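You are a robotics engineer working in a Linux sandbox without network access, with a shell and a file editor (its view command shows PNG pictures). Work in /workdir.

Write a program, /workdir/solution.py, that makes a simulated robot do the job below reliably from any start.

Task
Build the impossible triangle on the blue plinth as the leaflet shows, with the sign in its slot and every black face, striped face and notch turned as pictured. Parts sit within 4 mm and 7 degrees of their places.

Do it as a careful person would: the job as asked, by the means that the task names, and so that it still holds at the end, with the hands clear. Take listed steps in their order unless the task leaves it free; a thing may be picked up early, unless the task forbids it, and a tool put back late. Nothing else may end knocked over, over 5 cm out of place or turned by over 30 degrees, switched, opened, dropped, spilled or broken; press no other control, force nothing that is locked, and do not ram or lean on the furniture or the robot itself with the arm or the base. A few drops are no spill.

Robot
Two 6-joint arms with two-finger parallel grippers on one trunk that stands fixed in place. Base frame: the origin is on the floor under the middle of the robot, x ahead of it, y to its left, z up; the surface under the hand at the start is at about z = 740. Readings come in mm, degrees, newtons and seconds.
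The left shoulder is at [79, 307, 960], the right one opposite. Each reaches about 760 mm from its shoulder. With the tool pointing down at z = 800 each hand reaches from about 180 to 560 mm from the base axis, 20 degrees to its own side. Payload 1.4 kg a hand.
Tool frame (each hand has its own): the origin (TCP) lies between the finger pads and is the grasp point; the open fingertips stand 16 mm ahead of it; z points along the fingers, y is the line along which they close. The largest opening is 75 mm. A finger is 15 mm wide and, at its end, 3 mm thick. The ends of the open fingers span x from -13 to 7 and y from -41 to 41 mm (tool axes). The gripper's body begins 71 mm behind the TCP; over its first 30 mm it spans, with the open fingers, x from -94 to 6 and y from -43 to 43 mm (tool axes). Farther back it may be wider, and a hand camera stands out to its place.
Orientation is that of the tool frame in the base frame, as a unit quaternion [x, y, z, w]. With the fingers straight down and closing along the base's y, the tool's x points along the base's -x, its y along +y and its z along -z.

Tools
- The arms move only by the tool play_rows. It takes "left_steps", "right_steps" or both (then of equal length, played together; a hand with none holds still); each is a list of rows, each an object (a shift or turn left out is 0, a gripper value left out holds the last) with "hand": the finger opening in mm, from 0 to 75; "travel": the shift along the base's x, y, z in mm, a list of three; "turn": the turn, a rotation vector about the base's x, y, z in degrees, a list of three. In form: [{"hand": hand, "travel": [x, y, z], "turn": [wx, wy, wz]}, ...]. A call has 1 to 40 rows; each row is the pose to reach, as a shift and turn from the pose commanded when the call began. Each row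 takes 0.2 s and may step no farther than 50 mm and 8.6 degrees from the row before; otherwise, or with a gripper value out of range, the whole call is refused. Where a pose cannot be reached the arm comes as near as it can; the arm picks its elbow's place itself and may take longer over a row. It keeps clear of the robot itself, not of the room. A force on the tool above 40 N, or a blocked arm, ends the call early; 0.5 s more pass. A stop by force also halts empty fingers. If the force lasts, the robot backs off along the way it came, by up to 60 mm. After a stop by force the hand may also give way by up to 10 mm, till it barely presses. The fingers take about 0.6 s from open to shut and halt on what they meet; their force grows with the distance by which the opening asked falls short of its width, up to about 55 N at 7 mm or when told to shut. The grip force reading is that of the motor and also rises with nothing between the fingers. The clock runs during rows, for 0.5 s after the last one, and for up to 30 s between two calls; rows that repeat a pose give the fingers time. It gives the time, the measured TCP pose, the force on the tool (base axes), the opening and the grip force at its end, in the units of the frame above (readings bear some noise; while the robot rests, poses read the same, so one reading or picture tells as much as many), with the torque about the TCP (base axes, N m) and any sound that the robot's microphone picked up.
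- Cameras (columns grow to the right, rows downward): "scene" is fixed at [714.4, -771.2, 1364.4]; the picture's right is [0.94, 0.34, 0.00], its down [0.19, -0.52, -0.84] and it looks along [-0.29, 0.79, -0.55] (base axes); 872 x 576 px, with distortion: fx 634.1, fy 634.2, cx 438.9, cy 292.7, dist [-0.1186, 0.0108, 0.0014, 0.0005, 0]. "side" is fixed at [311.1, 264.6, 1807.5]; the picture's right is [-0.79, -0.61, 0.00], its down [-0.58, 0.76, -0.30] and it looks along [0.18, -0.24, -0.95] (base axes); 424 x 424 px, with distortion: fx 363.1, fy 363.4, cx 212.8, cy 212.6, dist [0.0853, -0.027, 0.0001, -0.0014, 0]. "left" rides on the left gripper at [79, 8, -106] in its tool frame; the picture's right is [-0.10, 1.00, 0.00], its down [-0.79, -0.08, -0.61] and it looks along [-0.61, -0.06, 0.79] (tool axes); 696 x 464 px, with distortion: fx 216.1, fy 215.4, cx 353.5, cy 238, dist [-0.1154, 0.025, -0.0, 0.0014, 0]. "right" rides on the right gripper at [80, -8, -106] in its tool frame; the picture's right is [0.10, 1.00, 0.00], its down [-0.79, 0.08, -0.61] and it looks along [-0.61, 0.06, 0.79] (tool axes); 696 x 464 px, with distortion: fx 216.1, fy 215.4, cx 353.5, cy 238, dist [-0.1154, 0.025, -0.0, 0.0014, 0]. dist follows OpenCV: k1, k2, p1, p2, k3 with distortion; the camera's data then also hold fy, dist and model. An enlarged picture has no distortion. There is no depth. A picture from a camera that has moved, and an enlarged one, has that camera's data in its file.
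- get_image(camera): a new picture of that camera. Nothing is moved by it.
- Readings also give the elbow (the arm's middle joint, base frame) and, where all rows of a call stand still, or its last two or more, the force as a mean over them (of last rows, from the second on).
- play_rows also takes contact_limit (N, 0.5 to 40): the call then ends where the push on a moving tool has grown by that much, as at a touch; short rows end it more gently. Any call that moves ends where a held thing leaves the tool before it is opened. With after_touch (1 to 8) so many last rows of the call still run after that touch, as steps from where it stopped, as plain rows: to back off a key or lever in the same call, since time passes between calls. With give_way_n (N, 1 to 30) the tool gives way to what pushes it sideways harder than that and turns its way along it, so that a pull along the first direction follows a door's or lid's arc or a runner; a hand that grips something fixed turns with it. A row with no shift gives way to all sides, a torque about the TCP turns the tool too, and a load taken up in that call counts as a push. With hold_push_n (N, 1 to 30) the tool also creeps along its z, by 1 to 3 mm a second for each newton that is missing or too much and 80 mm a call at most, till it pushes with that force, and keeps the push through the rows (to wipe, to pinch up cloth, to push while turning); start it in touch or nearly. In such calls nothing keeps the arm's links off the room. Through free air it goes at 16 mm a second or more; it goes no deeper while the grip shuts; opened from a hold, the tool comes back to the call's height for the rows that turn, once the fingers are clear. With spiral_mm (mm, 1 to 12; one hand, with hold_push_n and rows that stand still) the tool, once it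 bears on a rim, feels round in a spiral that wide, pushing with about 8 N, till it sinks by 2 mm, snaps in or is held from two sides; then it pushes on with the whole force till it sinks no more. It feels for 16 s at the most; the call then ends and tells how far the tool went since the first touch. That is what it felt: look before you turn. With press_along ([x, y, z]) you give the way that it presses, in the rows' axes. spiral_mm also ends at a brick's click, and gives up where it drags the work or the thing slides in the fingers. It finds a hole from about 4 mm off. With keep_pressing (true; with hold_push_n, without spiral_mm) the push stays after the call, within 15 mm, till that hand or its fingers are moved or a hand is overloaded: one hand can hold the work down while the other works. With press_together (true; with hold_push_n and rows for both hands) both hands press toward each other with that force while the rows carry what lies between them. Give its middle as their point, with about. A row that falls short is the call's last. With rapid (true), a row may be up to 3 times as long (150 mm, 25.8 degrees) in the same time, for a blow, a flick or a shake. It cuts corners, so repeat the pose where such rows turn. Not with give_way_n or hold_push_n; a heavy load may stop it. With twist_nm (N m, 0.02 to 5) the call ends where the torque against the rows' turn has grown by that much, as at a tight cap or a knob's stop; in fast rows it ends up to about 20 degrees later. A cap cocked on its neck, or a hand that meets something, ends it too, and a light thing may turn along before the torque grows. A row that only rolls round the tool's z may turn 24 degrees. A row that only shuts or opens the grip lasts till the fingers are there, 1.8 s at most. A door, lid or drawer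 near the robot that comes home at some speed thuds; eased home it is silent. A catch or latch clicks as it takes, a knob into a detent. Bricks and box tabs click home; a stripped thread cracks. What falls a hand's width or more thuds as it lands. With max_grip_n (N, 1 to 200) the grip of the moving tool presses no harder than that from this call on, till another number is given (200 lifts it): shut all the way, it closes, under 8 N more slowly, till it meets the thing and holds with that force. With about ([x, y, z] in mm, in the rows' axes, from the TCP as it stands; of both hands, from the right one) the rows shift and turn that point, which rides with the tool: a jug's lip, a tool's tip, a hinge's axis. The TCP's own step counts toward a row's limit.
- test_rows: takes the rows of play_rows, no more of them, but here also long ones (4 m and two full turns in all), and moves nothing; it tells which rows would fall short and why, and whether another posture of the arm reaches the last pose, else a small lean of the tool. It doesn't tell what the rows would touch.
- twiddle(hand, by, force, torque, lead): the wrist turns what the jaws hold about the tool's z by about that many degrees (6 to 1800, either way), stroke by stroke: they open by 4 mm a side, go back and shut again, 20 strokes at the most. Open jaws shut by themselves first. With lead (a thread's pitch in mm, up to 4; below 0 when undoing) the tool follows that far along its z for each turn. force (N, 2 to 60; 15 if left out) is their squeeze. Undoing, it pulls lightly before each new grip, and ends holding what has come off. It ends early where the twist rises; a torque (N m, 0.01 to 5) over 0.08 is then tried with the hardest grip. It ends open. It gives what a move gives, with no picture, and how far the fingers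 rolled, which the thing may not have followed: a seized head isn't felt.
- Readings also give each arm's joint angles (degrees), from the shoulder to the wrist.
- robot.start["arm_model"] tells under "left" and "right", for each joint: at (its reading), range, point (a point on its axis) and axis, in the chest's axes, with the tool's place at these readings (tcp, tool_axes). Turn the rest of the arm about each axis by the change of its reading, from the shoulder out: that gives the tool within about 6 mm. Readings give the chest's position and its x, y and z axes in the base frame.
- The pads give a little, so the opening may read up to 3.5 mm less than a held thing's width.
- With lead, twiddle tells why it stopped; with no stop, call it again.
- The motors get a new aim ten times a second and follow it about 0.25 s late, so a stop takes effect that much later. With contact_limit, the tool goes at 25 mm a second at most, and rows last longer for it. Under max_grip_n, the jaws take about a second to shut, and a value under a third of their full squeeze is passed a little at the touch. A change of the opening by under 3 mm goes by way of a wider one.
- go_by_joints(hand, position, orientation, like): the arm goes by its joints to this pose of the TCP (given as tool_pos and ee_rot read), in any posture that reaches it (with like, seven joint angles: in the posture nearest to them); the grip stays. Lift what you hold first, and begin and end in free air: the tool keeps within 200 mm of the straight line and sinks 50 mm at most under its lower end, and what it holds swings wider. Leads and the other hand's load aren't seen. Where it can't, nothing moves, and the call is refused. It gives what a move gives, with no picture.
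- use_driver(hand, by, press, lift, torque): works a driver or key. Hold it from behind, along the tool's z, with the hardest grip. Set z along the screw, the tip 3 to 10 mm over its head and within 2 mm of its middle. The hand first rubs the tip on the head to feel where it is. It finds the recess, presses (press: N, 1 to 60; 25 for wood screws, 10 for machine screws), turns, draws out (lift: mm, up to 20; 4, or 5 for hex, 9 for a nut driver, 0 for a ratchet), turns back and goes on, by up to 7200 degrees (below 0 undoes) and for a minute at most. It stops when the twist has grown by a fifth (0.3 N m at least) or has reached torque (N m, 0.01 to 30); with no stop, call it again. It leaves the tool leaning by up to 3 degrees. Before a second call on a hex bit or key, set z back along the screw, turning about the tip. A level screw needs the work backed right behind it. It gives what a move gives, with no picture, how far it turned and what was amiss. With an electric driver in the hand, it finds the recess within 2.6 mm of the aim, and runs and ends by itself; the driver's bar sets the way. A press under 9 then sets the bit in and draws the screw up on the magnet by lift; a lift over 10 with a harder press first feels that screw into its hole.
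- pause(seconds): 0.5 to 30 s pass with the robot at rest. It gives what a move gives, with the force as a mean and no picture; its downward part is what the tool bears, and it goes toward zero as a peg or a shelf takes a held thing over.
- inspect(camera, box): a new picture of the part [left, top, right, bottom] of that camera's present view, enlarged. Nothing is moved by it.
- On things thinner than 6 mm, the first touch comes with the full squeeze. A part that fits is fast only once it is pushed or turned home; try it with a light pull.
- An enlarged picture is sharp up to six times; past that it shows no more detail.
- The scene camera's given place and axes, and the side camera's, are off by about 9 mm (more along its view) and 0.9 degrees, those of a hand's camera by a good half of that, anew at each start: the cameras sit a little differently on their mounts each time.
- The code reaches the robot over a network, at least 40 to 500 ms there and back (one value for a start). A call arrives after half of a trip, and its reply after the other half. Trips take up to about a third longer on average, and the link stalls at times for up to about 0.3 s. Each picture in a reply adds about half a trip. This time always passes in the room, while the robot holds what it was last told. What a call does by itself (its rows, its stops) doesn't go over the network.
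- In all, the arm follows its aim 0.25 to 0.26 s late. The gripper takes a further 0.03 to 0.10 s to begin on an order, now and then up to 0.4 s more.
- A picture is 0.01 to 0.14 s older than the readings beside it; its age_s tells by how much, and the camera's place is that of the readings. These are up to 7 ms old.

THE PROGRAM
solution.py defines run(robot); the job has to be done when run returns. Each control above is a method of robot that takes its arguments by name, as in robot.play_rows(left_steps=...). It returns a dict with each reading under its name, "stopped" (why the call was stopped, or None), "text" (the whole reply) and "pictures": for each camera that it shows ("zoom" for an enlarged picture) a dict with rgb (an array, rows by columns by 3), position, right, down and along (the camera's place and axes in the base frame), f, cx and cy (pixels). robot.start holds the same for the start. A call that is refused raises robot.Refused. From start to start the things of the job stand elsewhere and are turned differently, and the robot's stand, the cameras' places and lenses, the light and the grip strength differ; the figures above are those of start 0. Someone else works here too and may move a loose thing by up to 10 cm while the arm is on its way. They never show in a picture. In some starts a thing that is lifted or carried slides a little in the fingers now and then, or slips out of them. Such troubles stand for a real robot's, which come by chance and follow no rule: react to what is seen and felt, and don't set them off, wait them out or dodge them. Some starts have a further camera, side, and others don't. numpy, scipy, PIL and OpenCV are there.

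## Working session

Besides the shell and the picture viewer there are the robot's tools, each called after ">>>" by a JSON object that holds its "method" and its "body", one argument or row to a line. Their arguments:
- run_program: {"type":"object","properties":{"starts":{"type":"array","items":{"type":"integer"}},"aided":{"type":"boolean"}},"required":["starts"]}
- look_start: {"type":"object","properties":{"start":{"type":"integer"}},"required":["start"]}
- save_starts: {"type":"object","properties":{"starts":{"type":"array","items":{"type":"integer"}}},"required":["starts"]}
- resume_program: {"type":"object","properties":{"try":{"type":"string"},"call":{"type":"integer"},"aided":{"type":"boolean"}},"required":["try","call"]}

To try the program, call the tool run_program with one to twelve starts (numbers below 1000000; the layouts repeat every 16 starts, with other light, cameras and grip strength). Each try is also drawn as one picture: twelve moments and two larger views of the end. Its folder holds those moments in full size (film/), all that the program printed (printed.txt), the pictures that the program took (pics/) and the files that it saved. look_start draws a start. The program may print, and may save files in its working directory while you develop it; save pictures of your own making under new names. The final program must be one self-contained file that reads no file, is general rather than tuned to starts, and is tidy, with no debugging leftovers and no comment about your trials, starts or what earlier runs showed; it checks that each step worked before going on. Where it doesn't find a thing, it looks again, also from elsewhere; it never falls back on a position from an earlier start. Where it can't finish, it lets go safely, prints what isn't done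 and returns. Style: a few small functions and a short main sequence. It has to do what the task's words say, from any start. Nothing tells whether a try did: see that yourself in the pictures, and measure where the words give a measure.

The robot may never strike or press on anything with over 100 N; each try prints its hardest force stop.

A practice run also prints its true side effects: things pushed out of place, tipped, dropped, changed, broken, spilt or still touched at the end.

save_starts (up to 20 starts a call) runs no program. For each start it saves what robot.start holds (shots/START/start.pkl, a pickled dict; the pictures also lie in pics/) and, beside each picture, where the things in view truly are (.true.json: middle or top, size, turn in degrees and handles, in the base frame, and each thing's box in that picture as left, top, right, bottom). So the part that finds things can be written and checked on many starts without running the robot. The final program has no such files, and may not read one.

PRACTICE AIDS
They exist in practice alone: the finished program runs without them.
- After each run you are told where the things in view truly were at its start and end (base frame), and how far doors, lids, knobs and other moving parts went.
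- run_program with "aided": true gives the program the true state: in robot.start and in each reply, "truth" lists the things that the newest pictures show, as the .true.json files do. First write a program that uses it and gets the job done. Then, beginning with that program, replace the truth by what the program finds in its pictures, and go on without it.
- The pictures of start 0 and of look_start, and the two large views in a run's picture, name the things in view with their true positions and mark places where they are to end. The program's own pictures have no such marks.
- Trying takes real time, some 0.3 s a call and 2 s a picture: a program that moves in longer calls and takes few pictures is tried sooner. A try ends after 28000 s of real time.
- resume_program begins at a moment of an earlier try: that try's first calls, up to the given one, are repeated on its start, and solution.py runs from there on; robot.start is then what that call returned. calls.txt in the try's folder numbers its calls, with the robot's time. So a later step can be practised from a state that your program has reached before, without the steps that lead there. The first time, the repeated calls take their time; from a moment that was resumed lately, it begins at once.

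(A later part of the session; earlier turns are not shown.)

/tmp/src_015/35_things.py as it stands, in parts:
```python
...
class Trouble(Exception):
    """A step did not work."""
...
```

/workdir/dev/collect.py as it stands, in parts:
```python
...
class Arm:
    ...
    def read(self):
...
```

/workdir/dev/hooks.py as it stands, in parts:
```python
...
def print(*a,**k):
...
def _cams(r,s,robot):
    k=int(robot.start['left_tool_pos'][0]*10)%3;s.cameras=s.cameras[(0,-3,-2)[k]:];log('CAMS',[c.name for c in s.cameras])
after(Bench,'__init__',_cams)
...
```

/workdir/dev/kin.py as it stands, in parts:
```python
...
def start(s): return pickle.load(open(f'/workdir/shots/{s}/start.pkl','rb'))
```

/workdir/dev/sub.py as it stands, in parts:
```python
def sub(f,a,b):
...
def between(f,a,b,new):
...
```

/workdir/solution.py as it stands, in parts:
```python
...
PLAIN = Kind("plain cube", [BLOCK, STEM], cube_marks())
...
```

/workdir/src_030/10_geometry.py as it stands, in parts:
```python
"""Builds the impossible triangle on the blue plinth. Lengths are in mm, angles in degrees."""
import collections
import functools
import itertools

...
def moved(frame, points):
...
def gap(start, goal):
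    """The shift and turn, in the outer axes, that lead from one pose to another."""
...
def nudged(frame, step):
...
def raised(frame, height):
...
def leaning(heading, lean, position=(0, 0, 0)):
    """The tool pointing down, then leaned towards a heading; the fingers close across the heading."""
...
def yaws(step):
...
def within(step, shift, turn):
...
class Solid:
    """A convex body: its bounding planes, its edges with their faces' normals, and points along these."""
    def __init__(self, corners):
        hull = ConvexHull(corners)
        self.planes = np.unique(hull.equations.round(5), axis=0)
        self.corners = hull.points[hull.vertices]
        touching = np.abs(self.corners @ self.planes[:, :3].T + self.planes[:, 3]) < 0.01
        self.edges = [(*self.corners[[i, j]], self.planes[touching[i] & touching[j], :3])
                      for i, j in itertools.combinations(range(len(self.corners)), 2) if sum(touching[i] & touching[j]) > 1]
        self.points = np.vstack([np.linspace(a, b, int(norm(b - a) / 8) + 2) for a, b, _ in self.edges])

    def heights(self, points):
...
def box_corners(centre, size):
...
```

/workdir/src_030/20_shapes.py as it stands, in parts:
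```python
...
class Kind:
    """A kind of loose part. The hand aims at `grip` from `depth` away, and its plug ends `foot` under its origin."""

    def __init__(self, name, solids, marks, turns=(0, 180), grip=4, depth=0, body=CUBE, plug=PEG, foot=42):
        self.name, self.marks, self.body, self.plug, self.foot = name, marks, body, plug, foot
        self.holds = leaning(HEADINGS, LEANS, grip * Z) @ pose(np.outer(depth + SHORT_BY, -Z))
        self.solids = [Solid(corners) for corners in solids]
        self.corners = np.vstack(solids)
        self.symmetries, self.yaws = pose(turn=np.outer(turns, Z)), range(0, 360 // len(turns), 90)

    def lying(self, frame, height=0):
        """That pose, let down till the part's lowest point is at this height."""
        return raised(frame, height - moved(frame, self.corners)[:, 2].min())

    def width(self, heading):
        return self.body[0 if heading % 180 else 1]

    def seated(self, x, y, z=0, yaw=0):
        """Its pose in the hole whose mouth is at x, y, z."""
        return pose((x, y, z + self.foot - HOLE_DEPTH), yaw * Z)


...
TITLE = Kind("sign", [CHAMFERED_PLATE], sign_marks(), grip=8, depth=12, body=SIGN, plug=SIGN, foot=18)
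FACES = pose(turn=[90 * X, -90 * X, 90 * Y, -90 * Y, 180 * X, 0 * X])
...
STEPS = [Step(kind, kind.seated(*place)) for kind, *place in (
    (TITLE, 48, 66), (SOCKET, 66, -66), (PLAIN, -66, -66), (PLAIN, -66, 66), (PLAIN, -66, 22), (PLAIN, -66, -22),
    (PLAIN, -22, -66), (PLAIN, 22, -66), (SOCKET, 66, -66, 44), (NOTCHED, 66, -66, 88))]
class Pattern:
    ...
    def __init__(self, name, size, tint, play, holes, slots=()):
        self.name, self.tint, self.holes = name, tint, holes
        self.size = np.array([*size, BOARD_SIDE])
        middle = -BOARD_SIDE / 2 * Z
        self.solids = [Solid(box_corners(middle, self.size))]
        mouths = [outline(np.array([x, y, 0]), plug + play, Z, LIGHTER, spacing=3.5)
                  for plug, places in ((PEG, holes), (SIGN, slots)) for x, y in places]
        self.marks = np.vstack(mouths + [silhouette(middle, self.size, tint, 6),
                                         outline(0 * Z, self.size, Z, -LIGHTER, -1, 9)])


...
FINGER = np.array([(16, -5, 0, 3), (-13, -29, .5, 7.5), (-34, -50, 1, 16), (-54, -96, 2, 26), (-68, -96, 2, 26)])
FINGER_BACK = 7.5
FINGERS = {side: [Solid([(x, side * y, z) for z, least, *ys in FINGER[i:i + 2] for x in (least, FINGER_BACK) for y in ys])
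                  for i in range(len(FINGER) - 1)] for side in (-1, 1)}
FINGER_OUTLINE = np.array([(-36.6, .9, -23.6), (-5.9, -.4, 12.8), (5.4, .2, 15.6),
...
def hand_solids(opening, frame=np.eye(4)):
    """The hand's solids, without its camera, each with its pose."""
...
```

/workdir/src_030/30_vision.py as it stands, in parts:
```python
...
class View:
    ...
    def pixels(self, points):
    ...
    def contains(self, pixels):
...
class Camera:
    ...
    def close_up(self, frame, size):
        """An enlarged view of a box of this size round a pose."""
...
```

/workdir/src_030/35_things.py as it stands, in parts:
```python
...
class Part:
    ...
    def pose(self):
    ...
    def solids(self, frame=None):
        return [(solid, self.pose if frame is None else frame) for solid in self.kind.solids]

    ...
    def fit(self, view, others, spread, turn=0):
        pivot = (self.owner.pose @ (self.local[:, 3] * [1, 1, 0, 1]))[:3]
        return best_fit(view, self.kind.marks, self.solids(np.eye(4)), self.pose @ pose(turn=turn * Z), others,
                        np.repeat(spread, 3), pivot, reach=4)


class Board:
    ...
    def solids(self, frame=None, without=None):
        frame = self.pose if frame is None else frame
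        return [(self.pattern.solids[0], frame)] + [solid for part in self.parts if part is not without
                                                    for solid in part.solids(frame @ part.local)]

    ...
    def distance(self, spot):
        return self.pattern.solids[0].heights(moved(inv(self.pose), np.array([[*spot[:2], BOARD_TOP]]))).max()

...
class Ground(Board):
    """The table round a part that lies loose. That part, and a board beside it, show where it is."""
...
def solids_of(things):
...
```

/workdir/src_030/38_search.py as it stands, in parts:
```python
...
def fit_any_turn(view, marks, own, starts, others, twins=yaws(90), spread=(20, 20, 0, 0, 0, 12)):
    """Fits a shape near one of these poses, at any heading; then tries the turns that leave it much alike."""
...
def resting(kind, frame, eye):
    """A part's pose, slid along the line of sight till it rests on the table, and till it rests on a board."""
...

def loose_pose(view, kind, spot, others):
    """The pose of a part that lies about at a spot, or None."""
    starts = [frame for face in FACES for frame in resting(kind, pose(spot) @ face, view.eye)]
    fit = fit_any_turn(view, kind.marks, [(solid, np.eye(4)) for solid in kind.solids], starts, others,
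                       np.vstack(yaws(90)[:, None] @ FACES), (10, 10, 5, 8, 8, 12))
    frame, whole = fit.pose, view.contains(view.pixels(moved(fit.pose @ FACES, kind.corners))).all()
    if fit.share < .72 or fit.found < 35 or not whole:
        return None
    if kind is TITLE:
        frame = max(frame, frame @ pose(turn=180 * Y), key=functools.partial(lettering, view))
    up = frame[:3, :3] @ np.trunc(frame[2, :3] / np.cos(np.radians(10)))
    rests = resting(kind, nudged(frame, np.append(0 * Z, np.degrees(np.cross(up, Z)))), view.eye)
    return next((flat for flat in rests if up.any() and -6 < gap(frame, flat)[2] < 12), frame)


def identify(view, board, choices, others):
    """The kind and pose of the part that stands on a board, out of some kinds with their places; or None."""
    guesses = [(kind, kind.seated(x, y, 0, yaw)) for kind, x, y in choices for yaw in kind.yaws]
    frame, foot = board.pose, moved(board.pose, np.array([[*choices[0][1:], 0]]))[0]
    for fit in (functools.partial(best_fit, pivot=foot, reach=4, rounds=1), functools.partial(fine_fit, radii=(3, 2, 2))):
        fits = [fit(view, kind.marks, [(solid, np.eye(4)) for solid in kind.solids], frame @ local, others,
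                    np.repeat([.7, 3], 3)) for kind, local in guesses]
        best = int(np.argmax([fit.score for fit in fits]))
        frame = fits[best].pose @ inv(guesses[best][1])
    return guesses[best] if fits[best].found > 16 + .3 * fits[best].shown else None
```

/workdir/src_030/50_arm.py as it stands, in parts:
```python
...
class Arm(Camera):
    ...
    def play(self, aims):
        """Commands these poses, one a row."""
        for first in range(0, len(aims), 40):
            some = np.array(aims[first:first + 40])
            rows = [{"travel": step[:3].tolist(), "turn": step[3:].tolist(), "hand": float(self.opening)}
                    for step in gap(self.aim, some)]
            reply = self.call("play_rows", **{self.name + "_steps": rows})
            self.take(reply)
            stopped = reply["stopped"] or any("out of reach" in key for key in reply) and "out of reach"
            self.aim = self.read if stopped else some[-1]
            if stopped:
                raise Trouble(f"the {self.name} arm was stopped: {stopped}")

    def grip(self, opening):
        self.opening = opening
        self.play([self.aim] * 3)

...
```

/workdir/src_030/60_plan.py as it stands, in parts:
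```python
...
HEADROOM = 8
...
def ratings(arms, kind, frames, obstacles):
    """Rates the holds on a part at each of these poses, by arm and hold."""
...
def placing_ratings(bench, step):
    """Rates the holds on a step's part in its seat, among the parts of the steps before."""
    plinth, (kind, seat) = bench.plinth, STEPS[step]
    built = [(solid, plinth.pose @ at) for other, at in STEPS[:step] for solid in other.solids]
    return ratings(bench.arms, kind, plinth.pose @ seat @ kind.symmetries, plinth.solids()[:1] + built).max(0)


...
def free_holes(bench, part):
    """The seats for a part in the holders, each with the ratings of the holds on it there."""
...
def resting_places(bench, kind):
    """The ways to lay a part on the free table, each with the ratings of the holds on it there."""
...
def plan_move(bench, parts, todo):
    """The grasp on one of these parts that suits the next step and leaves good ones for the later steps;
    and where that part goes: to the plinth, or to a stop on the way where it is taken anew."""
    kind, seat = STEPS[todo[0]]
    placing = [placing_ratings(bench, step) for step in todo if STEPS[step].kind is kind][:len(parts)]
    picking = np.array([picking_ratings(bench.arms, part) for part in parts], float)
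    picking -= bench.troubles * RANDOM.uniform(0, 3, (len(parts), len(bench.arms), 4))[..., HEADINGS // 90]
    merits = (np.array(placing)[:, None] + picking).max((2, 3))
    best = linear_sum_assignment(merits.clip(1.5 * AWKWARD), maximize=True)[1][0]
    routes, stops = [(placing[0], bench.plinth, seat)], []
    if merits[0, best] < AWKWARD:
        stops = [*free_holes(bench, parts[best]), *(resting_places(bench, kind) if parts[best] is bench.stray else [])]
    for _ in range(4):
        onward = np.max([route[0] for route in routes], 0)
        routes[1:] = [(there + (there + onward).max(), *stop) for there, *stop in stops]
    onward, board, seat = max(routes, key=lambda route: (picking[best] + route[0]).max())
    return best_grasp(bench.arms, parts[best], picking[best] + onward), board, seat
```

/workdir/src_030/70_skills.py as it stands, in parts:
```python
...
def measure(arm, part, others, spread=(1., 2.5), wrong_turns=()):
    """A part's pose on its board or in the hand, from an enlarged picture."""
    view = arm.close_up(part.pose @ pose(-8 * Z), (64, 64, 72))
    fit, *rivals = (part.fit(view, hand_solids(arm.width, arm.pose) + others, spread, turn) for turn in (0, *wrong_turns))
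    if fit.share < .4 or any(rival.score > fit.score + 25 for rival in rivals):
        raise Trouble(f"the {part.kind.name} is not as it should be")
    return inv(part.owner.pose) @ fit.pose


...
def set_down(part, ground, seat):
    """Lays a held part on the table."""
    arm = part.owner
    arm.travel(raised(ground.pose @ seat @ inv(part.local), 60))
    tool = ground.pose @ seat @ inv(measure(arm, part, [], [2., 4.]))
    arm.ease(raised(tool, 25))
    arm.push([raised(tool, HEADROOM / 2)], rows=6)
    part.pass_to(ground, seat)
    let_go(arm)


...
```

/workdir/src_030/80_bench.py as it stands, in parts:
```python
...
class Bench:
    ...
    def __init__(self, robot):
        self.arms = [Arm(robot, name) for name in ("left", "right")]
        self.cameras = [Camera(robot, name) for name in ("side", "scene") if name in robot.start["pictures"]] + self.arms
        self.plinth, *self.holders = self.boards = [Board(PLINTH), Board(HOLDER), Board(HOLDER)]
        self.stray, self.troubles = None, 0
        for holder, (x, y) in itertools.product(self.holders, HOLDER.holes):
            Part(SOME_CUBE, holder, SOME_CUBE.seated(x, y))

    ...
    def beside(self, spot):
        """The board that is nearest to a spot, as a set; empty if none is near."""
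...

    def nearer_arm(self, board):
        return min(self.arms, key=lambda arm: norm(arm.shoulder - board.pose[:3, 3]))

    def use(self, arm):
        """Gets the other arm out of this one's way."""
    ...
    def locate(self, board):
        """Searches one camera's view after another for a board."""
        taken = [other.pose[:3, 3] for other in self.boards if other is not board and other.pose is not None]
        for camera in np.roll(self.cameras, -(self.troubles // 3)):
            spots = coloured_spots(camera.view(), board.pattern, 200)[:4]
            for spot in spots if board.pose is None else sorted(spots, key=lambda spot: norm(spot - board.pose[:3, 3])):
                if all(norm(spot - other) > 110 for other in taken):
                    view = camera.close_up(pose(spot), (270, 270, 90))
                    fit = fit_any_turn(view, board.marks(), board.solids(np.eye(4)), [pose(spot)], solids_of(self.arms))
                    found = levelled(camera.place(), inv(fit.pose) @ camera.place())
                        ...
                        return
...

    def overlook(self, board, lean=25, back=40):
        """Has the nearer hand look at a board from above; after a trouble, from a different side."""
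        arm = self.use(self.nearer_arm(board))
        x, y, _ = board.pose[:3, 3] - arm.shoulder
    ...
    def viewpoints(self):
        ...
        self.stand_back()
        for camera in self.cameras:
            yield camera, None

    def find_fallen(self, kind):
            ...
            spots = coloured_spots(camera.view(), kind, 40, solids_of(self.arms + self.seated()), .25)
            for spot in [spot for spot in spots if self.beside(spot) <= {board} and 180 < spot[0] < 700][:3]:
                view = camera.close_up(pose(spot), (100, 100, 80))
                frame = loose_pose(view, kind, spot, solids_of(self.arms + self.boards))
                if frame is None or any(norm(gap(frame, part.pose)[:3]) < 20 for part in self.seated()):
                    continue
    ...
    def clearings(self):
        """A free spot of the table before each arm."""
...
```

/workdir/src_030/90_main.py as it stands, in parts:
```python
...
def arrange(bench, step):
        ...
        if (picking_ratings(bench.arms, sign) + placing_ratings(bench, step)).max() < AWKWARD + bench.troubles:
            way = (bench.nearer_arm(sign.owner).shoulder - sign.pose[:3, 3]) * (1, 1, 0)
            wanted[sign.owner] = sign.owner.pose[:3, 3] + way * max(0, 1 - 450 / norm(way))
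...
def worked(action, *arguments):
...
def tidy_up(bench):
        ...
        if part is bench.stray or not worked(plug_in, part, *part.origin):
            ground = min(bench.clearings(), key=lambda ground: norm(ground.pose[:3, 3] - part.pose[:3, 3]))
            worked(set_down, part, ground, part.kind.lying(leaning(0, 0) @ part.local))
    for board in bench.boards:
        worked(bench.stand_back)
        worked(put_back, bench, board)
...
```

View /workdir/view/a.png

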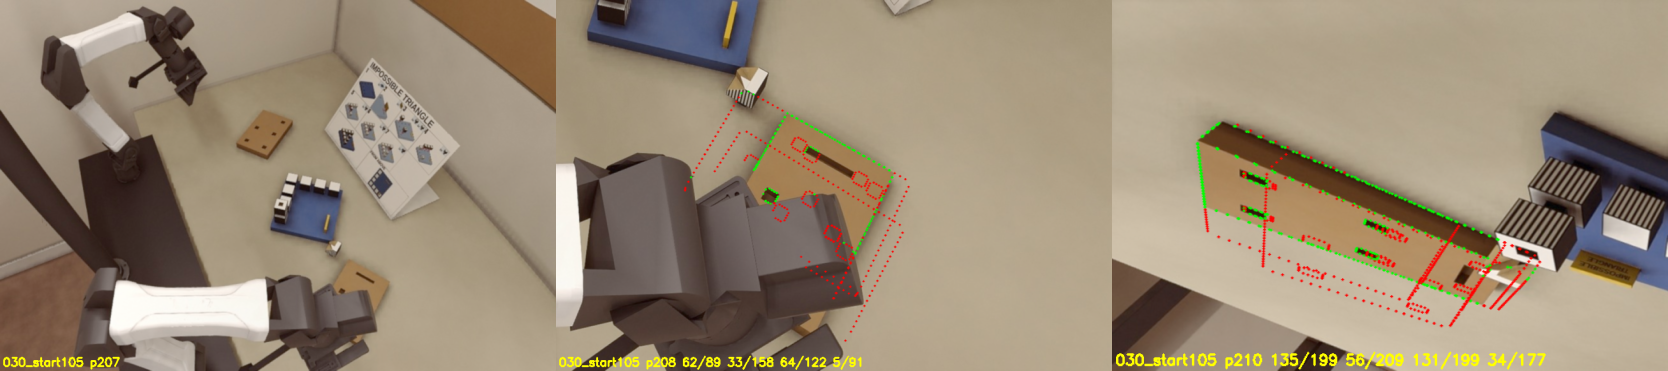

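```bash
cd /workdir; cat dev/sub.py dev/build.sh; cat > /tmp/e.py <<'EOF'
exec(open('dev/sub.py').read())
f='src/38_search.py'
s=open(f).read()
a=s.index('def loose_pose');b=s.index('def identify')
s=s[:a]+'''def settled(view, kind, frame):
    """A fitted pose, with the sign's print uppermost on it, and laid flat on its support if it nearly is."""
    if kind is TITLE:
        frame = max(frame, frame @ pose(turn=180 * Y), key=functools.partial(lettering, view))
    up = frame[:3, :3] @ np.trunc(frame[2, :3] / np.cos(np.radians(10)))
    rests = resting(kind, nudged(frame, np.append(0 * Z, np.degrees(np.cross(up, Z)))), view.eye)
    return next((flat for flat in rests if up.any() and -6 < gap(frame, flat)[2] < 12), frame)


def loose_pose(camera, kind, spot, others):
    """The pose of a part that lies about at a spot, or None. It takes a picture that shows all of the part."""
    for _ in range(2):
        view = camera.close_up(pose(spot), (100, 100, 80))
        starts = [frame for face in FACES for frame in resting(kind, pose(spot) @ face, view.eye)]
        fit = fit_any_turn(view, kind.marks, kind.body_at(), starts, others, np.vstack(yaws(90)[:, None] @ FACES),
                           (10, 10, 5, 8, 8, 12))
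        if fit.share < .72 or fit.found < 35:
            break
        if view.contains(view.pixels(moved(fit.pose @ FACES, kind.corners))).all():
            return settled(view, kind, fit.pose)
        spot = fit.pose[:3, 3]
    return None


'''+s[b:]
s=s.replace('''        fits = [fit(view, kind.marks, [(solid, np.eye(4)) for solid in kind.solids], frame @ local, others,
                    np.repeat([.7, 3], 3)) for kind, local in guesses]''','''        fits = [fit(view, kind.marks, kind.body_at(), frame @ local, others, np.repeat([.7, 3], 3))
                for kind, local in guesses]''')
open(f,'w').write(s.replace('body_at','solids'))

f='src/20_shapes.py'
sub(f,'''    """A kind of loose part. The hand aims at `grip` from `depth` away, and its plug ends `foot` under its origin."""
''','''    """A kind of loose part. Its plug ends `foot` under its origin. Its holds are poses of the hand that aim
    at the point `grip` over its origin, from `depth` away."""
''')
sub(f,"self.solids = [Solid(corners) for corners in solids]\n        self.corners = np.vstack(solids)","self.pieces = [Solid(corners) for corners in pieces]\n        self.corners = np.vstack(pieces)")
sub(f,"def __init__(self, name, solids, marks,","def __init__(self, name, pieces, marks,")
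sub(f,'''    def lying(self''','''    def solids(self, frame=np.eye(4)):
        return [(solid, frame) for solid in self.pieces]

    def lying(self''')
sub(f,"self.solids = [Solid(box_corners(middle, self.size))]","self.slab = Solid(box_corners(middle, self.size))")
f='src/35_things.py'
sub(f,"return [(solid, self.pose if frame is None else frame) for solid in self.kind.solids]","return self.kind.solids(self.pose if frame is None else frame)")
sub(f,"self.kind.marks, self.solids(np.eye(4)), self.pose","self.kind.marks, self.kind.solids(), self.pose")
sub(f,'''        return [(self.pattern.solids[0], frame)] + [solid for part in self.parts if part is not without
                                                    for solid in part.solids(frame @ part.local)]''','''        return [(self.pattern.slab, frame)] + [solid for part in self.parts if part is not without
                                               for solid in part.solids(frame @ part.local)]''')
sub(f,"self.pattern.solids[0].heights","self.pattern.slab.heights")
f='src/60_plan.py'
sub(f,"built = [(solid, plinth.pose @ at) for other, at in STEPS[:step] for solid in other.solids]","built = [solid for other, at in STEPS[:step] for solid in other.solids(plinth.pose @ at)]")

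f='src/80_bench.py'
sub(f,'''if name in robot.start["pictures"]] + self.arms''','''if name in robot.start["pictures"]]''')
sub(f,'''    def nearer_arm(self, board):
        return min(self.arms, key=lambda arm: norm(arm.shoulder - board.pose[:3, 3]))
''','''    def arms_by(self, board):
        """The arms; the one that is nearer to this board comes first."""
        return sorted(self.arms, key=lambda arm: board.pose is None or norm(arm.shoulder - board.pose[:3, 3]))
''')
sub(f,"np.roll(self.cameras, -(self.troubles // 3))","np.roll(self.cameras + self.arms_by(board), -(self.troubles // 3))")
sub(f,"self.use(self.nearer_arm(board))","self.use(self.arms_by(board)[0])")
sub(f,"for camera in self.cameras:\n            yield","for camera in self.cameras + self.arms:\n            yield")
sub(f,'''            for spot in [spot for spot in spots if self.beside(spot) <= {board} and 180 < spot[0] < 700][:3]:
                view = camera.close_up(pose(spot), (100, 100, 80))
                frame = loose_pose(view, kind, spot, solids_of(self.arms + self.boards))
''','''            spots = [spot for spot in spots if not self.beside(spot) or board and board.distance(spot) < 50]
            for spot in [spot for spot in spots if 180 < spot[0] < 700][:3]:
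                frame = loose_pose(camera, kind, spot, solids_of(self.arms + self.boards))
''')
f='src/90_main.py'
sub(f,"bench.nearer_arm(sign.owner).shoulder","bench.arms_by(sign.owner)[0].shoulder")
sub(f,'''            ground = min(bench.clearings(), key=lambda ground: norm(ground.pose[:3, 3] - part.pose[:3, 3]))
            worked(set_down, part, ground, part.kind.lying(leaning(0, 0) @ part.local))
''','''            grounds = list(bench.clearings()) or [Ground(part.pose[:3, 3], bench.boards)]
            nearest = min(grounds, key=lambda ground: norm(gap(ground.pose, part.pose)[:3]))
            worked(set_down, part, nearest, part.kind.lying(leaning(0, 0) @ part.local))
''')
f='src/50_arm.py'
sub(f,'''            stopped = reply["stopped"] or any("out of reach" in key for key in reply) and "out of reach"
            self.aim = self.read if stopped else some[-1]
            if stopped:
                raise Trouble(f"the {self.name} arm was stopped: {stopped}")
''','''            short = any("out of reach" in key for key in reply)
            self.aim = self.read if reply["stopped"] or short else some[-1]
            if reply["stopped"] or short and not within(gap(self.read, some[-1]), 15, 8):
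                raise Trouble(f"the {self.name} arm was stopped: {reply['stopped'] or 'out of reach'}")
''')
EOF
python3 /tmp/e.py; grep -n "solids\[0\]\|nearer_arm\|\.solids\b[^(]" src/* dev/*.py | head -20; grep -h STOPPED runs/0[23]*/log.txt | cut -c1-260 | head -20
```

```text
def sub(f,a,b):
    s=open(f).read();assert s.count(a)>=1,(f,a);open(f,'w').write(s.replace(a,b))
def between(f,a,b,new):
    s=open(f).read();i=s.index(a);j=s.index(b,i+1) if b else len(s);open(f,'w').write(s[:i]+new+s[j:])
#!/bin/bash
# usage: build.sh [extra files...]
cd /workdir
python3 - "$@" <<'PY'
import sys,glob
s='\n\n\n'.join(open(f).read().strip('\n') for f in sorted(glob.glob('src/*.py'))+sys.argv[1:])+'\n'
open('solution.py','w').write(s);compile(s,'solution.py','exec');exec(s,{'__name__':'x'});print(len(s.split('\n')),'lines')
PY
src/80_bench.py:129:            room = clearance(spots, [(PLAIN.solids[0], np.eye(4))], solids_of(self.boards))
dev/feas.py:17:    C={a:Chain(st,a) for a in('left','right')};ob0=[(p.solids[0],B[p.name]) for p in(PLINTH,CUBE_HOLDER,SIGN_HOLDER)]
dev/feas.py:31:        ob+=[(q,P) for q in k.solids]
dev/feas.py:33:        if 'P' in sys.argv[1] or ('S' in sys.argv[1] and k is TITLE)or ('N' in sys.argv[1] and k is NOTCHED): print(s,' pick',k.name[:5],P[:2,3],line(k,P,ob0+[(q,Q) for j,(kk,Q) in enumerate(parts) if j!=i for q in kk.solids],opts))
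dev/mock.py:10:        if G['clearance'](F[0][None],[(G['PLINTH'].solids[0],np.eye(4))],[(G['HOLDER'].solids[0],f) for f in F[1:]])[0]>20: G['log']('LAYOUT',[(np.round(t['centre'][:2]),round(t['yaw'])) for t in T]);return T
dev/sg2.py:2:own=[(s,np.eye(4)) for s in TITLE.solids]
dev/sg3.py:2:own=[(s,np.eye(4)) for s in TITLE.solids];ims=[]
dev/sg3.py:8:    P=v.pixels(moved(b.pose,TITLE.solids[0].corners));x,y=(P.min(0)+P.max(0))/2;k=560/np.ptp(P,axis=0).max()
dev/sg4.py:2:own=[(s,np.eye(4)) for s in TITLE.solids]
dev/sg5.py:2:own=[(s,np.eye(4)) for s in TITLE.solids];M=TITLE.marks
dev/sg6.py:2:own=[(s,np.eye(4)) for s in TITLE.solids]
dev/stray.py:16:            if clearance((g.pose@local)[None],[(s,np.eye(4)) for s in kind.solids],solids_of(bench.boards))[0]>12: break
dev/t1.py:14:        marks=np.vstack([p.marks]+[placed(k.marks,L) for k,L in loc]);own=[(p.solids[0],np.eye(4))]+[(q,L) for k,L in loc for q in k.solids]
  126 c64  p37  STOPPED stopped in row 10 (right hand): the held thing left the tool; the commanded pose is now the measured one
  372 c167 p89  STOPPED stopped in row 11 (left hand): the held thing left the tool; the commanded pose is now the measured one
  738 c310 p163 STOPPED right hand row 1 (row 1: the arm can't take that pose from this posture; short by 0.0 mm and 3.0 degrees) [-22.3, -12.8, 0.0, 110.9, 63.3, 83.2, -23.4] [30.6, 42.6, 0.0, 100.1, -12.9, 85.3, -2.8] [293.2, 393.2, 1000.8]
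```

```bash
cd /workdir; cat > /tmp/e.py <<'EOF'
exec(open('dev/sub.py').read())
f='src/50_arm.py'
between(f,'            short = any("out','\n    def grip','''            short = any("out of reach" in key for key in reply) and not within(gap(self.read, some[-1]), 15, 8)
            if reply["stopped"] or short:
                self.aim = self.read
                raise Trouble(f"the {self.name} arm was stopped: {reply['stopped'] or 'out of reach'}")
            self.aim = some[-1]
''')
f='src/80_bench.py'
sub(f,"[(PLAIN.solids[0], np.eye(4))]","PLAIN.solids()[:1]")
f='src/90_main.py'
between(f,'            grounds = list','    for board in bench.boards:\n        worked(bench.stand','''            for ground in sorted(bench.clearings(), key=lambda ground: norm(gap(ground.pose, part.pose)[:3]))[:1]:
                worked(set_down, part, ground, part.kind.lying(leaning(0, 0) @ part.local))
''')
f='src/70_skills.py'
sub(f,'''    tool = ground.pose @ seat @ inv(measure(arm, part, [], [2., 4.]))
''','''    with contextlib.suppress(Trouble):
        part.local = measure(arm, part, [], [2., 4.])
    tool = ground.pose @ seat @ inv(part.local)
''')
sub('src/10_geometry.py','import collections\n','import collections\nimport contextlib\n')
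sub('dev/hooks.py',"s.cameras=s.cameras[(0,-3,-2)[k]:]","s.cameras=(s.cameras,s.cameras[-1:],[])[k]")
sub('dev/mock.py',"G['PLINTH'].solids[0]","G['PLINTH'].slab");sub('dev/mock.py',"G['HOLDER'].solids[0]","G['HOLDER'].slab")
sub('dev/stray.py',"[(s,np.eye(4)) for s in kind.solids]","kind.solids()")
EOF
python3 /tmp/e.py; dev/build.sh; awk 'length>120{print FILENAME": "FNR": "length}' src/*; python3 -m pyflakes solution.py 2>&1 | head; python3 - <<'EOF'
import ast,re,collections
s=open('/workdir/solution.py').read();t=ast.parse(s)
names=set()
for n in ast.walk(t):
    if isinstance(n,(ast.FunctionDef,ast.ClassDef)): names.add(n.name)
    if isinstance(n,ast.Name) and isinstance(n.ctx,ast.Store): names.add(n.id)
    if isinstance(n,ast.Attribute) and isinstance(n.ctx,ast.Store): names.add(n.attr)
print([n for n in names if len(re.findall(r'\b'+n+r'\b',s))<2])
print(sorted([(n.end_lineno-n.lineno+1,n.name) for n in ast.walk(t) if isinstance(n,ast.FunctionDef)])[-8:])
EOF
cat dev/M; sed -n 1,60p dev/mock.py | cut -c1-220
```

```text
1302 lines
src/10_geometry.py: 75: 124
src/20_shapes.py: 135: 122
src/38_search.py: 82: 122
src/60_plan.py: 69: 121
src/70_skills.py: 6: 122
python3.13: No module named pyflakes
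['run']
[(14, 'locate'), (14, 'look'), (15, 'add_part'), (16, 'survey'), (17, 'plan_move'), (17, 'take_hold'), (18, 'plug_in'), (20, 'fine_fit')]
#!/bin/bash
# summary of mock runs
for s in "$@"; do echo -n "$s: "; grep -E "GRASP|DETOUR|PRINT [TrN][rao]|Error" /tmp/mock$s/log.txt | sed -E 's/.*GRASP (..).* (l|r)[a-z]+ merit -([0-9]+).*lean ([0-9]+).*/\1\2\3\/\4/; s/.*DETOUR.*/D/; s/.*ran to end.*cpu/cpu/; s/.*PRINT Trouble: (.{20}).*/[\1]/' | tr '\n' ' '; echo; done
"""Kinematic stand-in for the robot: catches Python errors and checks planning."""
import sys,os,shutil;sys.path.insert(0,'/workdir/dev')
from kin import truth,start
src=open('/workdir/solution.py').read()
def rand(s,G):
    np=G['np'];u=np.random.default_rng(s).uniform;pose=G['pose']
    while 1:
        T=[dict(name=n,centre=[u(*x),u(*y),752],yaw=u(*w)) for n,x,y,w in(('plinth',(490,600),(-30,60),(-165,-115)),('cube holder',(380,580),(230,380),(-125,-50)),('sign holder',(380,570),(-350,-195),(-125,-50)))]
        F=[pose(t['centre'],[0,0,t['yaw']]) for t in T]
        if G['clearance'](F[0][None],[(G['PLINTH'].slab,np.eye(4))],[(G['HOLDER'].slab,f) for f in F[1:]])[0]>20: G['log']('LAYOUT',[(np.round(t['centre'][:2]),round(t['yaw'])) for t in T]);return T
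for s in map(int,sys.argv[1:]):
    d=f'/tmp/mock{s}';shutil.rmtree(d,ignore_errors=True);os.makedirs(d);os.chdir(d)
    G={'__name__':'x'};exec(compile(src,'solution.py','exec'),G);np=G['np'];pose=G['pose'];R=G['Rotation'];inv=G['inv']
    G['_best_fit']=lambda view,marks,own,frame,*a,**k:G['Fit'](frame,100,100)
    G['Bench'].survey=G['true_survey'];G['MOCK']=True;G['STIFFNESS']*=1e6
    class Robot:
        class Refused(Exception): pass
        def __init__(r):
            r.start=start(s%16);r.start['truth']=truth(s) if s<16 else rand(s,G);r.now=dict(r.start,pictures={});r.t=0
            r.T={a:pose(r.start[a+'_tool_pos'],R.from_quat(r.start[a+'_ee_rot']).as_rotvec(degrees=True)) for a in('left','right')}
            r.M={a:inv(r.T[a])@G['camera_pose'](r.start['pictures'][a]) for a in r.T};r.w={a:75 for a in r.T};r.C={a:G['Chain'](r.start,a) for a in r.T}
        def play_rows(r,**k):
            for a in r.T:
                rows=k.get(a+'_steps')
                if not rows: continue
                assert len(rows)<=40
                P=G['nudged'](r.T[a],np.array([[0]*6]+[x['travel']+x['turn'] for x in rows]));g=G['gap'](P[:-1],P[1:])
                assert np.linalg.norm(g[:,:3],axis=1).max()<50 and np.linalg.norm(g[:,3:],axis=1).max()<8.6,g
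                r.T[a]=P[-1];h=rows[-1]['hand'];assert 0<=h<=75
                if h>0: r.w[a]=h
                r.t+=.2*len(rows)+.8
                r.now.update({a+'_tool_pos':P[-1][:3,3],a+'_ee_rot':R.from_matrix(P[-1][:3,:3]).as_quat(),a+'_gripper_width':h or r.w[a]-G['SPARE_OPENING'],a+'_joint angles':np.insert(r.C[a].solve(P[-1:])[0][0],2,0),'tim
            return dict(r.now)
        def inspect(r,camera,box):
            p=dict(r.start['pictures'][camera]);r.t+=.6
            if camera in r.T: C=r.T[camera]@r.M[camera];p.update(position=C[:3,3],right=C[:3,0],down=C[:3,1],along=C[:3,2])
            return {'pictures':{'zoom':p}}
    G['run'](Robot())
```

```bash
cd /workdir; cat > /tmp/e.py <<'EOF'
exec(open('dev/sub.py').read())
sub('src/10_geometry.py','''        self.edges = [(*self.corners[[i, j]], self.planes[touching[i] & touching[j], :3])
                      for i, j in itertools.combinations(range(len(self.corners)), 2) if sum(touching[i] & touching[j]) > 1]
''','''        self.edges = [(*self.corners[[i, j]], self.planes[touching[i] & touching[j], :3])
                      for i, j in itertools.combinations(range(len(self.corners)), 2)
                      if sum(touching[i] & touching[j]) > 1]
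''')
sub('src/20_shapes.py','''FINGERS = {side: [Solid([(x, side * y, z) for z, least, *ys in FINGER[i:i + 2] for x in (least, FINGER_BACK) for y in ys])
                  for i in range(len(FINGER) - 1)] for side in (-1, 1)}''','''FINGERS = {side: [Solid([(x, side * y, z) for z, least, *ys in levels for x in (least, FINGER_BACK) for y in ys])
                  for levels in zip(FINGER, FINGER[1:])] for side in (-1, 1)}''')
sub('src/38_search.py','''    for fit in (functools.partial(best_fit, pivot=foot, reach=4, rounds=1), functools.partial(fine_fit, radii=(3, 2, 2))):
        fits = [fit(view, kind.marks, kind.solids(), frame @ local, others, np.repeat([.7, 3], 3))
''','''    for method, options in ((best_fit, dict(pivot=foot, reach=4, rounds=1)), (fine_fit, dict(radii=(3, 2, 2)))):
        fits = [method(view, kind.marks, kind.solids(), frame @ local, others, np.repeat([.7, 3], 3), **options)
''')
sub('src/60_plan.py','''        stops = [*free_holes(bench, parts[best]), *(resting_places(bench, kind) if parts[best] is bench.stray else [])]
''','''        stops += free_holes(bench, parts[best])
        stops += resting_places(bench, kind) if parts[best] is bench.stray else []
''')
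sub('src/70_skills.py','''    fit, *rivals = (part.fit(view, hand_solids(arm.width, arm.pose) + others, spread, turn) for turn in (0, *wrong_turns))
''','''    others = hand_solids(arm.width, arm.pose) + others
    fit, *rivals = (part.fit(view, others, spread, turn) for turn in (0, *wrong_turns))
''')
EOF
python3 /tmp/e.py; awk 'length>120{print FILENAME": "FNR": "$0}' src/*; dev/build.sh dev/hooks.py; export OMP_NUM_THREADS=1; nproc; for s in 8 9 10 11 12 13 14 15; do (python3 dev/mock.py $s >/dev/null 2>/tmp/err$s &) ; done; sleep 150; dev/M 8 9 10 11 12 13 14 15; echo; cat /tmp/before.txt; cat /tmp/err8
```

```text
src/60_plan.py: 69:         for there, seat in zip(ratings(bench.arms, kind, raised(ground.pose @ seats, HEADROOM), ground.solids()), seats):
1396 lines
1
8: sir15/25 sol9/25 sol9/20 pll11/20 plr11/35 pll10/35 pll9/25 pll12/25 plr10/20 sor10/25 sor10/35 nor11/30 cpu 22 
9: sir17/30 sor9/25 sol9/25 pll10/20 pll10/35 pll11/30 pll10/30 plr10/30 plr10/30 sor10/25 sol10/35 nor22/35 D nor11/35 cpu 27 
10: sor9/25 sir20/40 sor9/25 sol10/25 sol10/25 pll10/15 pll12/30 pll10/30 pll9/20 plr10/30 plr11/20 sor10/30 sor10/35 nor14/30 cpu 23 
11: sir17/35 sor11/20 sol9/25 pll9/15 pll10/30 pll10/30 pll10/20 plr11/25 plr11/15 sor10/30 sol10/25 nor22/15 D nol12/45 cpu 27 
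12: sir16/25 sor9/20 sor9/25 pll10/20 pll13/35 pll12/40 pll10/30 plr10/30 plr10/20 sor10/25 sol10/35 nor22/20 D nor12/30 cpu 27 
13: sor9/20 sir17/30 sor9/20 sol9/25 sol9/25 pll9/20 pll11/35 pll10/30 pll10/20 plr11/30 plr11/25 sor10/30 sor10/35 nor24/30 D nor12/30 cpu 27 
14: sir17/25 sor10/25 sol10/25 pll10/25 plr11/30 pll10/35 pll10/25 pll11/30 plr11/20 sor10/30 sol10/35 nor15/30 cpu 21 
15: sor9/20 sir17/20 sor9/20 sor9/25 sol9/25 pll9/25 pll10/35 pll10/30 pll10/30 plr11/30 plr11/15 sor10/30 sol10/35 nor23/20 D nor12/30 cpu 28 

8: sir15/25 sol9/25 sol9/20 pll11/20 plr11/35 pll10/35 pll9/25 pll12/25 plr10/20 sor10/25 sor10/35 nor11/30 cpu 16 
9: sir17/30 sor9/25 sol9/25 pll10/20 pll10/35 pll11/30 pll10/30 plr10/30 plr10/30 sor10/25 sol10/35 nor22/35 D nor11/35 cpu 34 
10: sor9/25 sir20/40 sor9/25 sol10/25 sol10/25 pll10/15 pll12/30 pll10/30 pll9/20 plr10/30 plr11/20 sor10/30 sor10/35 nor14/30 cpu 50 
11: sir17/35 sor11/20 sol9/25 pll9/15 pll10/30 pll10/30 pll10/20 plr11/25 plr11/15 sor10/30 sol10/25 nor22/15 D nol12/45 cpu 69 
12: sir16/25 sor9/20 sor9/25 pll10/20 pll13/35 pll12/40 pll10/30 plr10/30 plr10/20 sor10/25 sol10/35 nor22/20 D nor12/30 cpu 87 
13: sor9/20 sir17/30 sor9/20 sol9/25 sol9/25 pll9/20 pll11/35 pll10/30 pll10/20 plr11/30 plr11/25 sor10/30 sor10/35 nor24/30 D nor12/30 cpu 108 
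14: sir17/25 sor10/25 sol10/25 pll10/25 plr11/30 pll10/35 pll10/25 pll11/30 plr11/20 sor10/30 sol10/35 nor15/30 cpu 123 
15: sor9/20 sir17/20 sor9/20 sor9/25 sol9/25 pll9/25 pll10/35 pll10/30 pll10/30 plr11/30 plr11/15 sor10/30 sol10/35 nor23/20 D nor12/30 cpu 143 
```

```bash
cd /workdir; cat > /tmp/e.py <<'EOF'
exec(open('dev/sub.py').read())
sub('src/60_plan.py','''        for there, seat in zip(ratings(bench.arms, kind, raised(ground.pose @ seats, HEADROOM), ground.solids()), seats):
''','''        frames = raised(ground.pose @ seats, HEADROOM)
        for there, seat in zip(ratings(bench.arms, kind, frames, ground.solids()), seats):
''')
EOF
python3 /tmp/e.py; cat dev/drop.py; cat dev/R; dev/build.sh dev/hooks.py dev/drop2.py
```

```text
# ======== fake drops
class DR: done=set(); rng=None; todo=None; lists=[[0],[1],[1,2],[0,1],[1,8,9],[1,2]]
_pick=pick
def pick(g):
    _pick(g);k=DR.todo[0];arm=g.arm
    if k in DR.done or k==8: return
    DR.done.add(k);r=DR.rng;a=r.uniform(0,6.3);d=r.uniform(20,110)*np.array([np.cos(a),np.sin(a),0])
    t=np.append(r.uniform(0,50)*Z,r.uniform(-14,14,3));goal=nudged(pose(d)@arm.pose,t)
    if arm.spare([goal])[0]<0: d=-d;goal=nudged(pose(d)@arm.pose,t)
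    arm.glide([goal],10);arm.grip(arm.width+20);arm.glide([raised(arm.pose,40)]);arm.grip(0)
    log('DROPPED',g.part.kind.name,d[:2]);raise Trouble('fake drop')
_build=build
def build(bench,todo):
    if DR.todo is None:
        h=int(abs(bench.arms[0].robot.start['right_tool_pos'][1])*10+bench.arms[0].lens['f']*100);DR.rng=np.random.default_rng(h)
        todo[:]=DR.lists[h%len(DR.lists)];DR.todo=todo;log('TODO',todo)
    _build(bench,todo)
TRIES_A_STEP=4
_cs=coloured_spots
def coloured_spots(view,thing,size,known=(),*a):
    if size<100: pickle.dump(dict(eye=view.eye,axes=view.axes,kind=thing.name,known=[(s.corners,a) for s,a in known]),open(f'd/{DBG.pics:03d}.wide','wb'))
    return _cs(view,thing,size,known,*a)
_lp=loose_pose
def loose_pose(view,kind,spot,others):
    pickle.dump(dict(eye=view.eye,axes=view.axes,kind=kind.name,spot=spot,known=[(s.corners,a) for s,a in others]),open(f'd/{DBG.pics:03d}.near','wb'))
    return _lp(view,kind,spot,others)
#!/bin/bash
# recovery summary: R run starts...
r=$1; shift
for s in "$@"; do echo == $s; /workdir/dev/L ${r}_start$s 'DROP|FALLEN|GRASP|DETOUR|PRINT (Tr|No)|SOUND|STOCK| any [34]' | awk '/DROP/{p=1} p' | grep -v 'fake drop' | sed -E 's/ c[0-9]+//; s/worked build build (add_part )?//; s/ cube//; s/merit //; s/PRINT Trouble://; s/fallen part/ground/; s/(any) [0-9]+ (\[[^]]*\] [0-9]+ [0-9]+ [0-9.]+).*/\1 \2/; s/([0-9]{2})\.[0-9]\b/\1/g; /STOCK/s/\([^)]*\)//g' | awk '/STOCK/{if(q){print q " |" substr($0,index($0,"STOCK")+5);q=""}else q=$0;next}{print}' | cut -c1-120; done
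1417 lines
```

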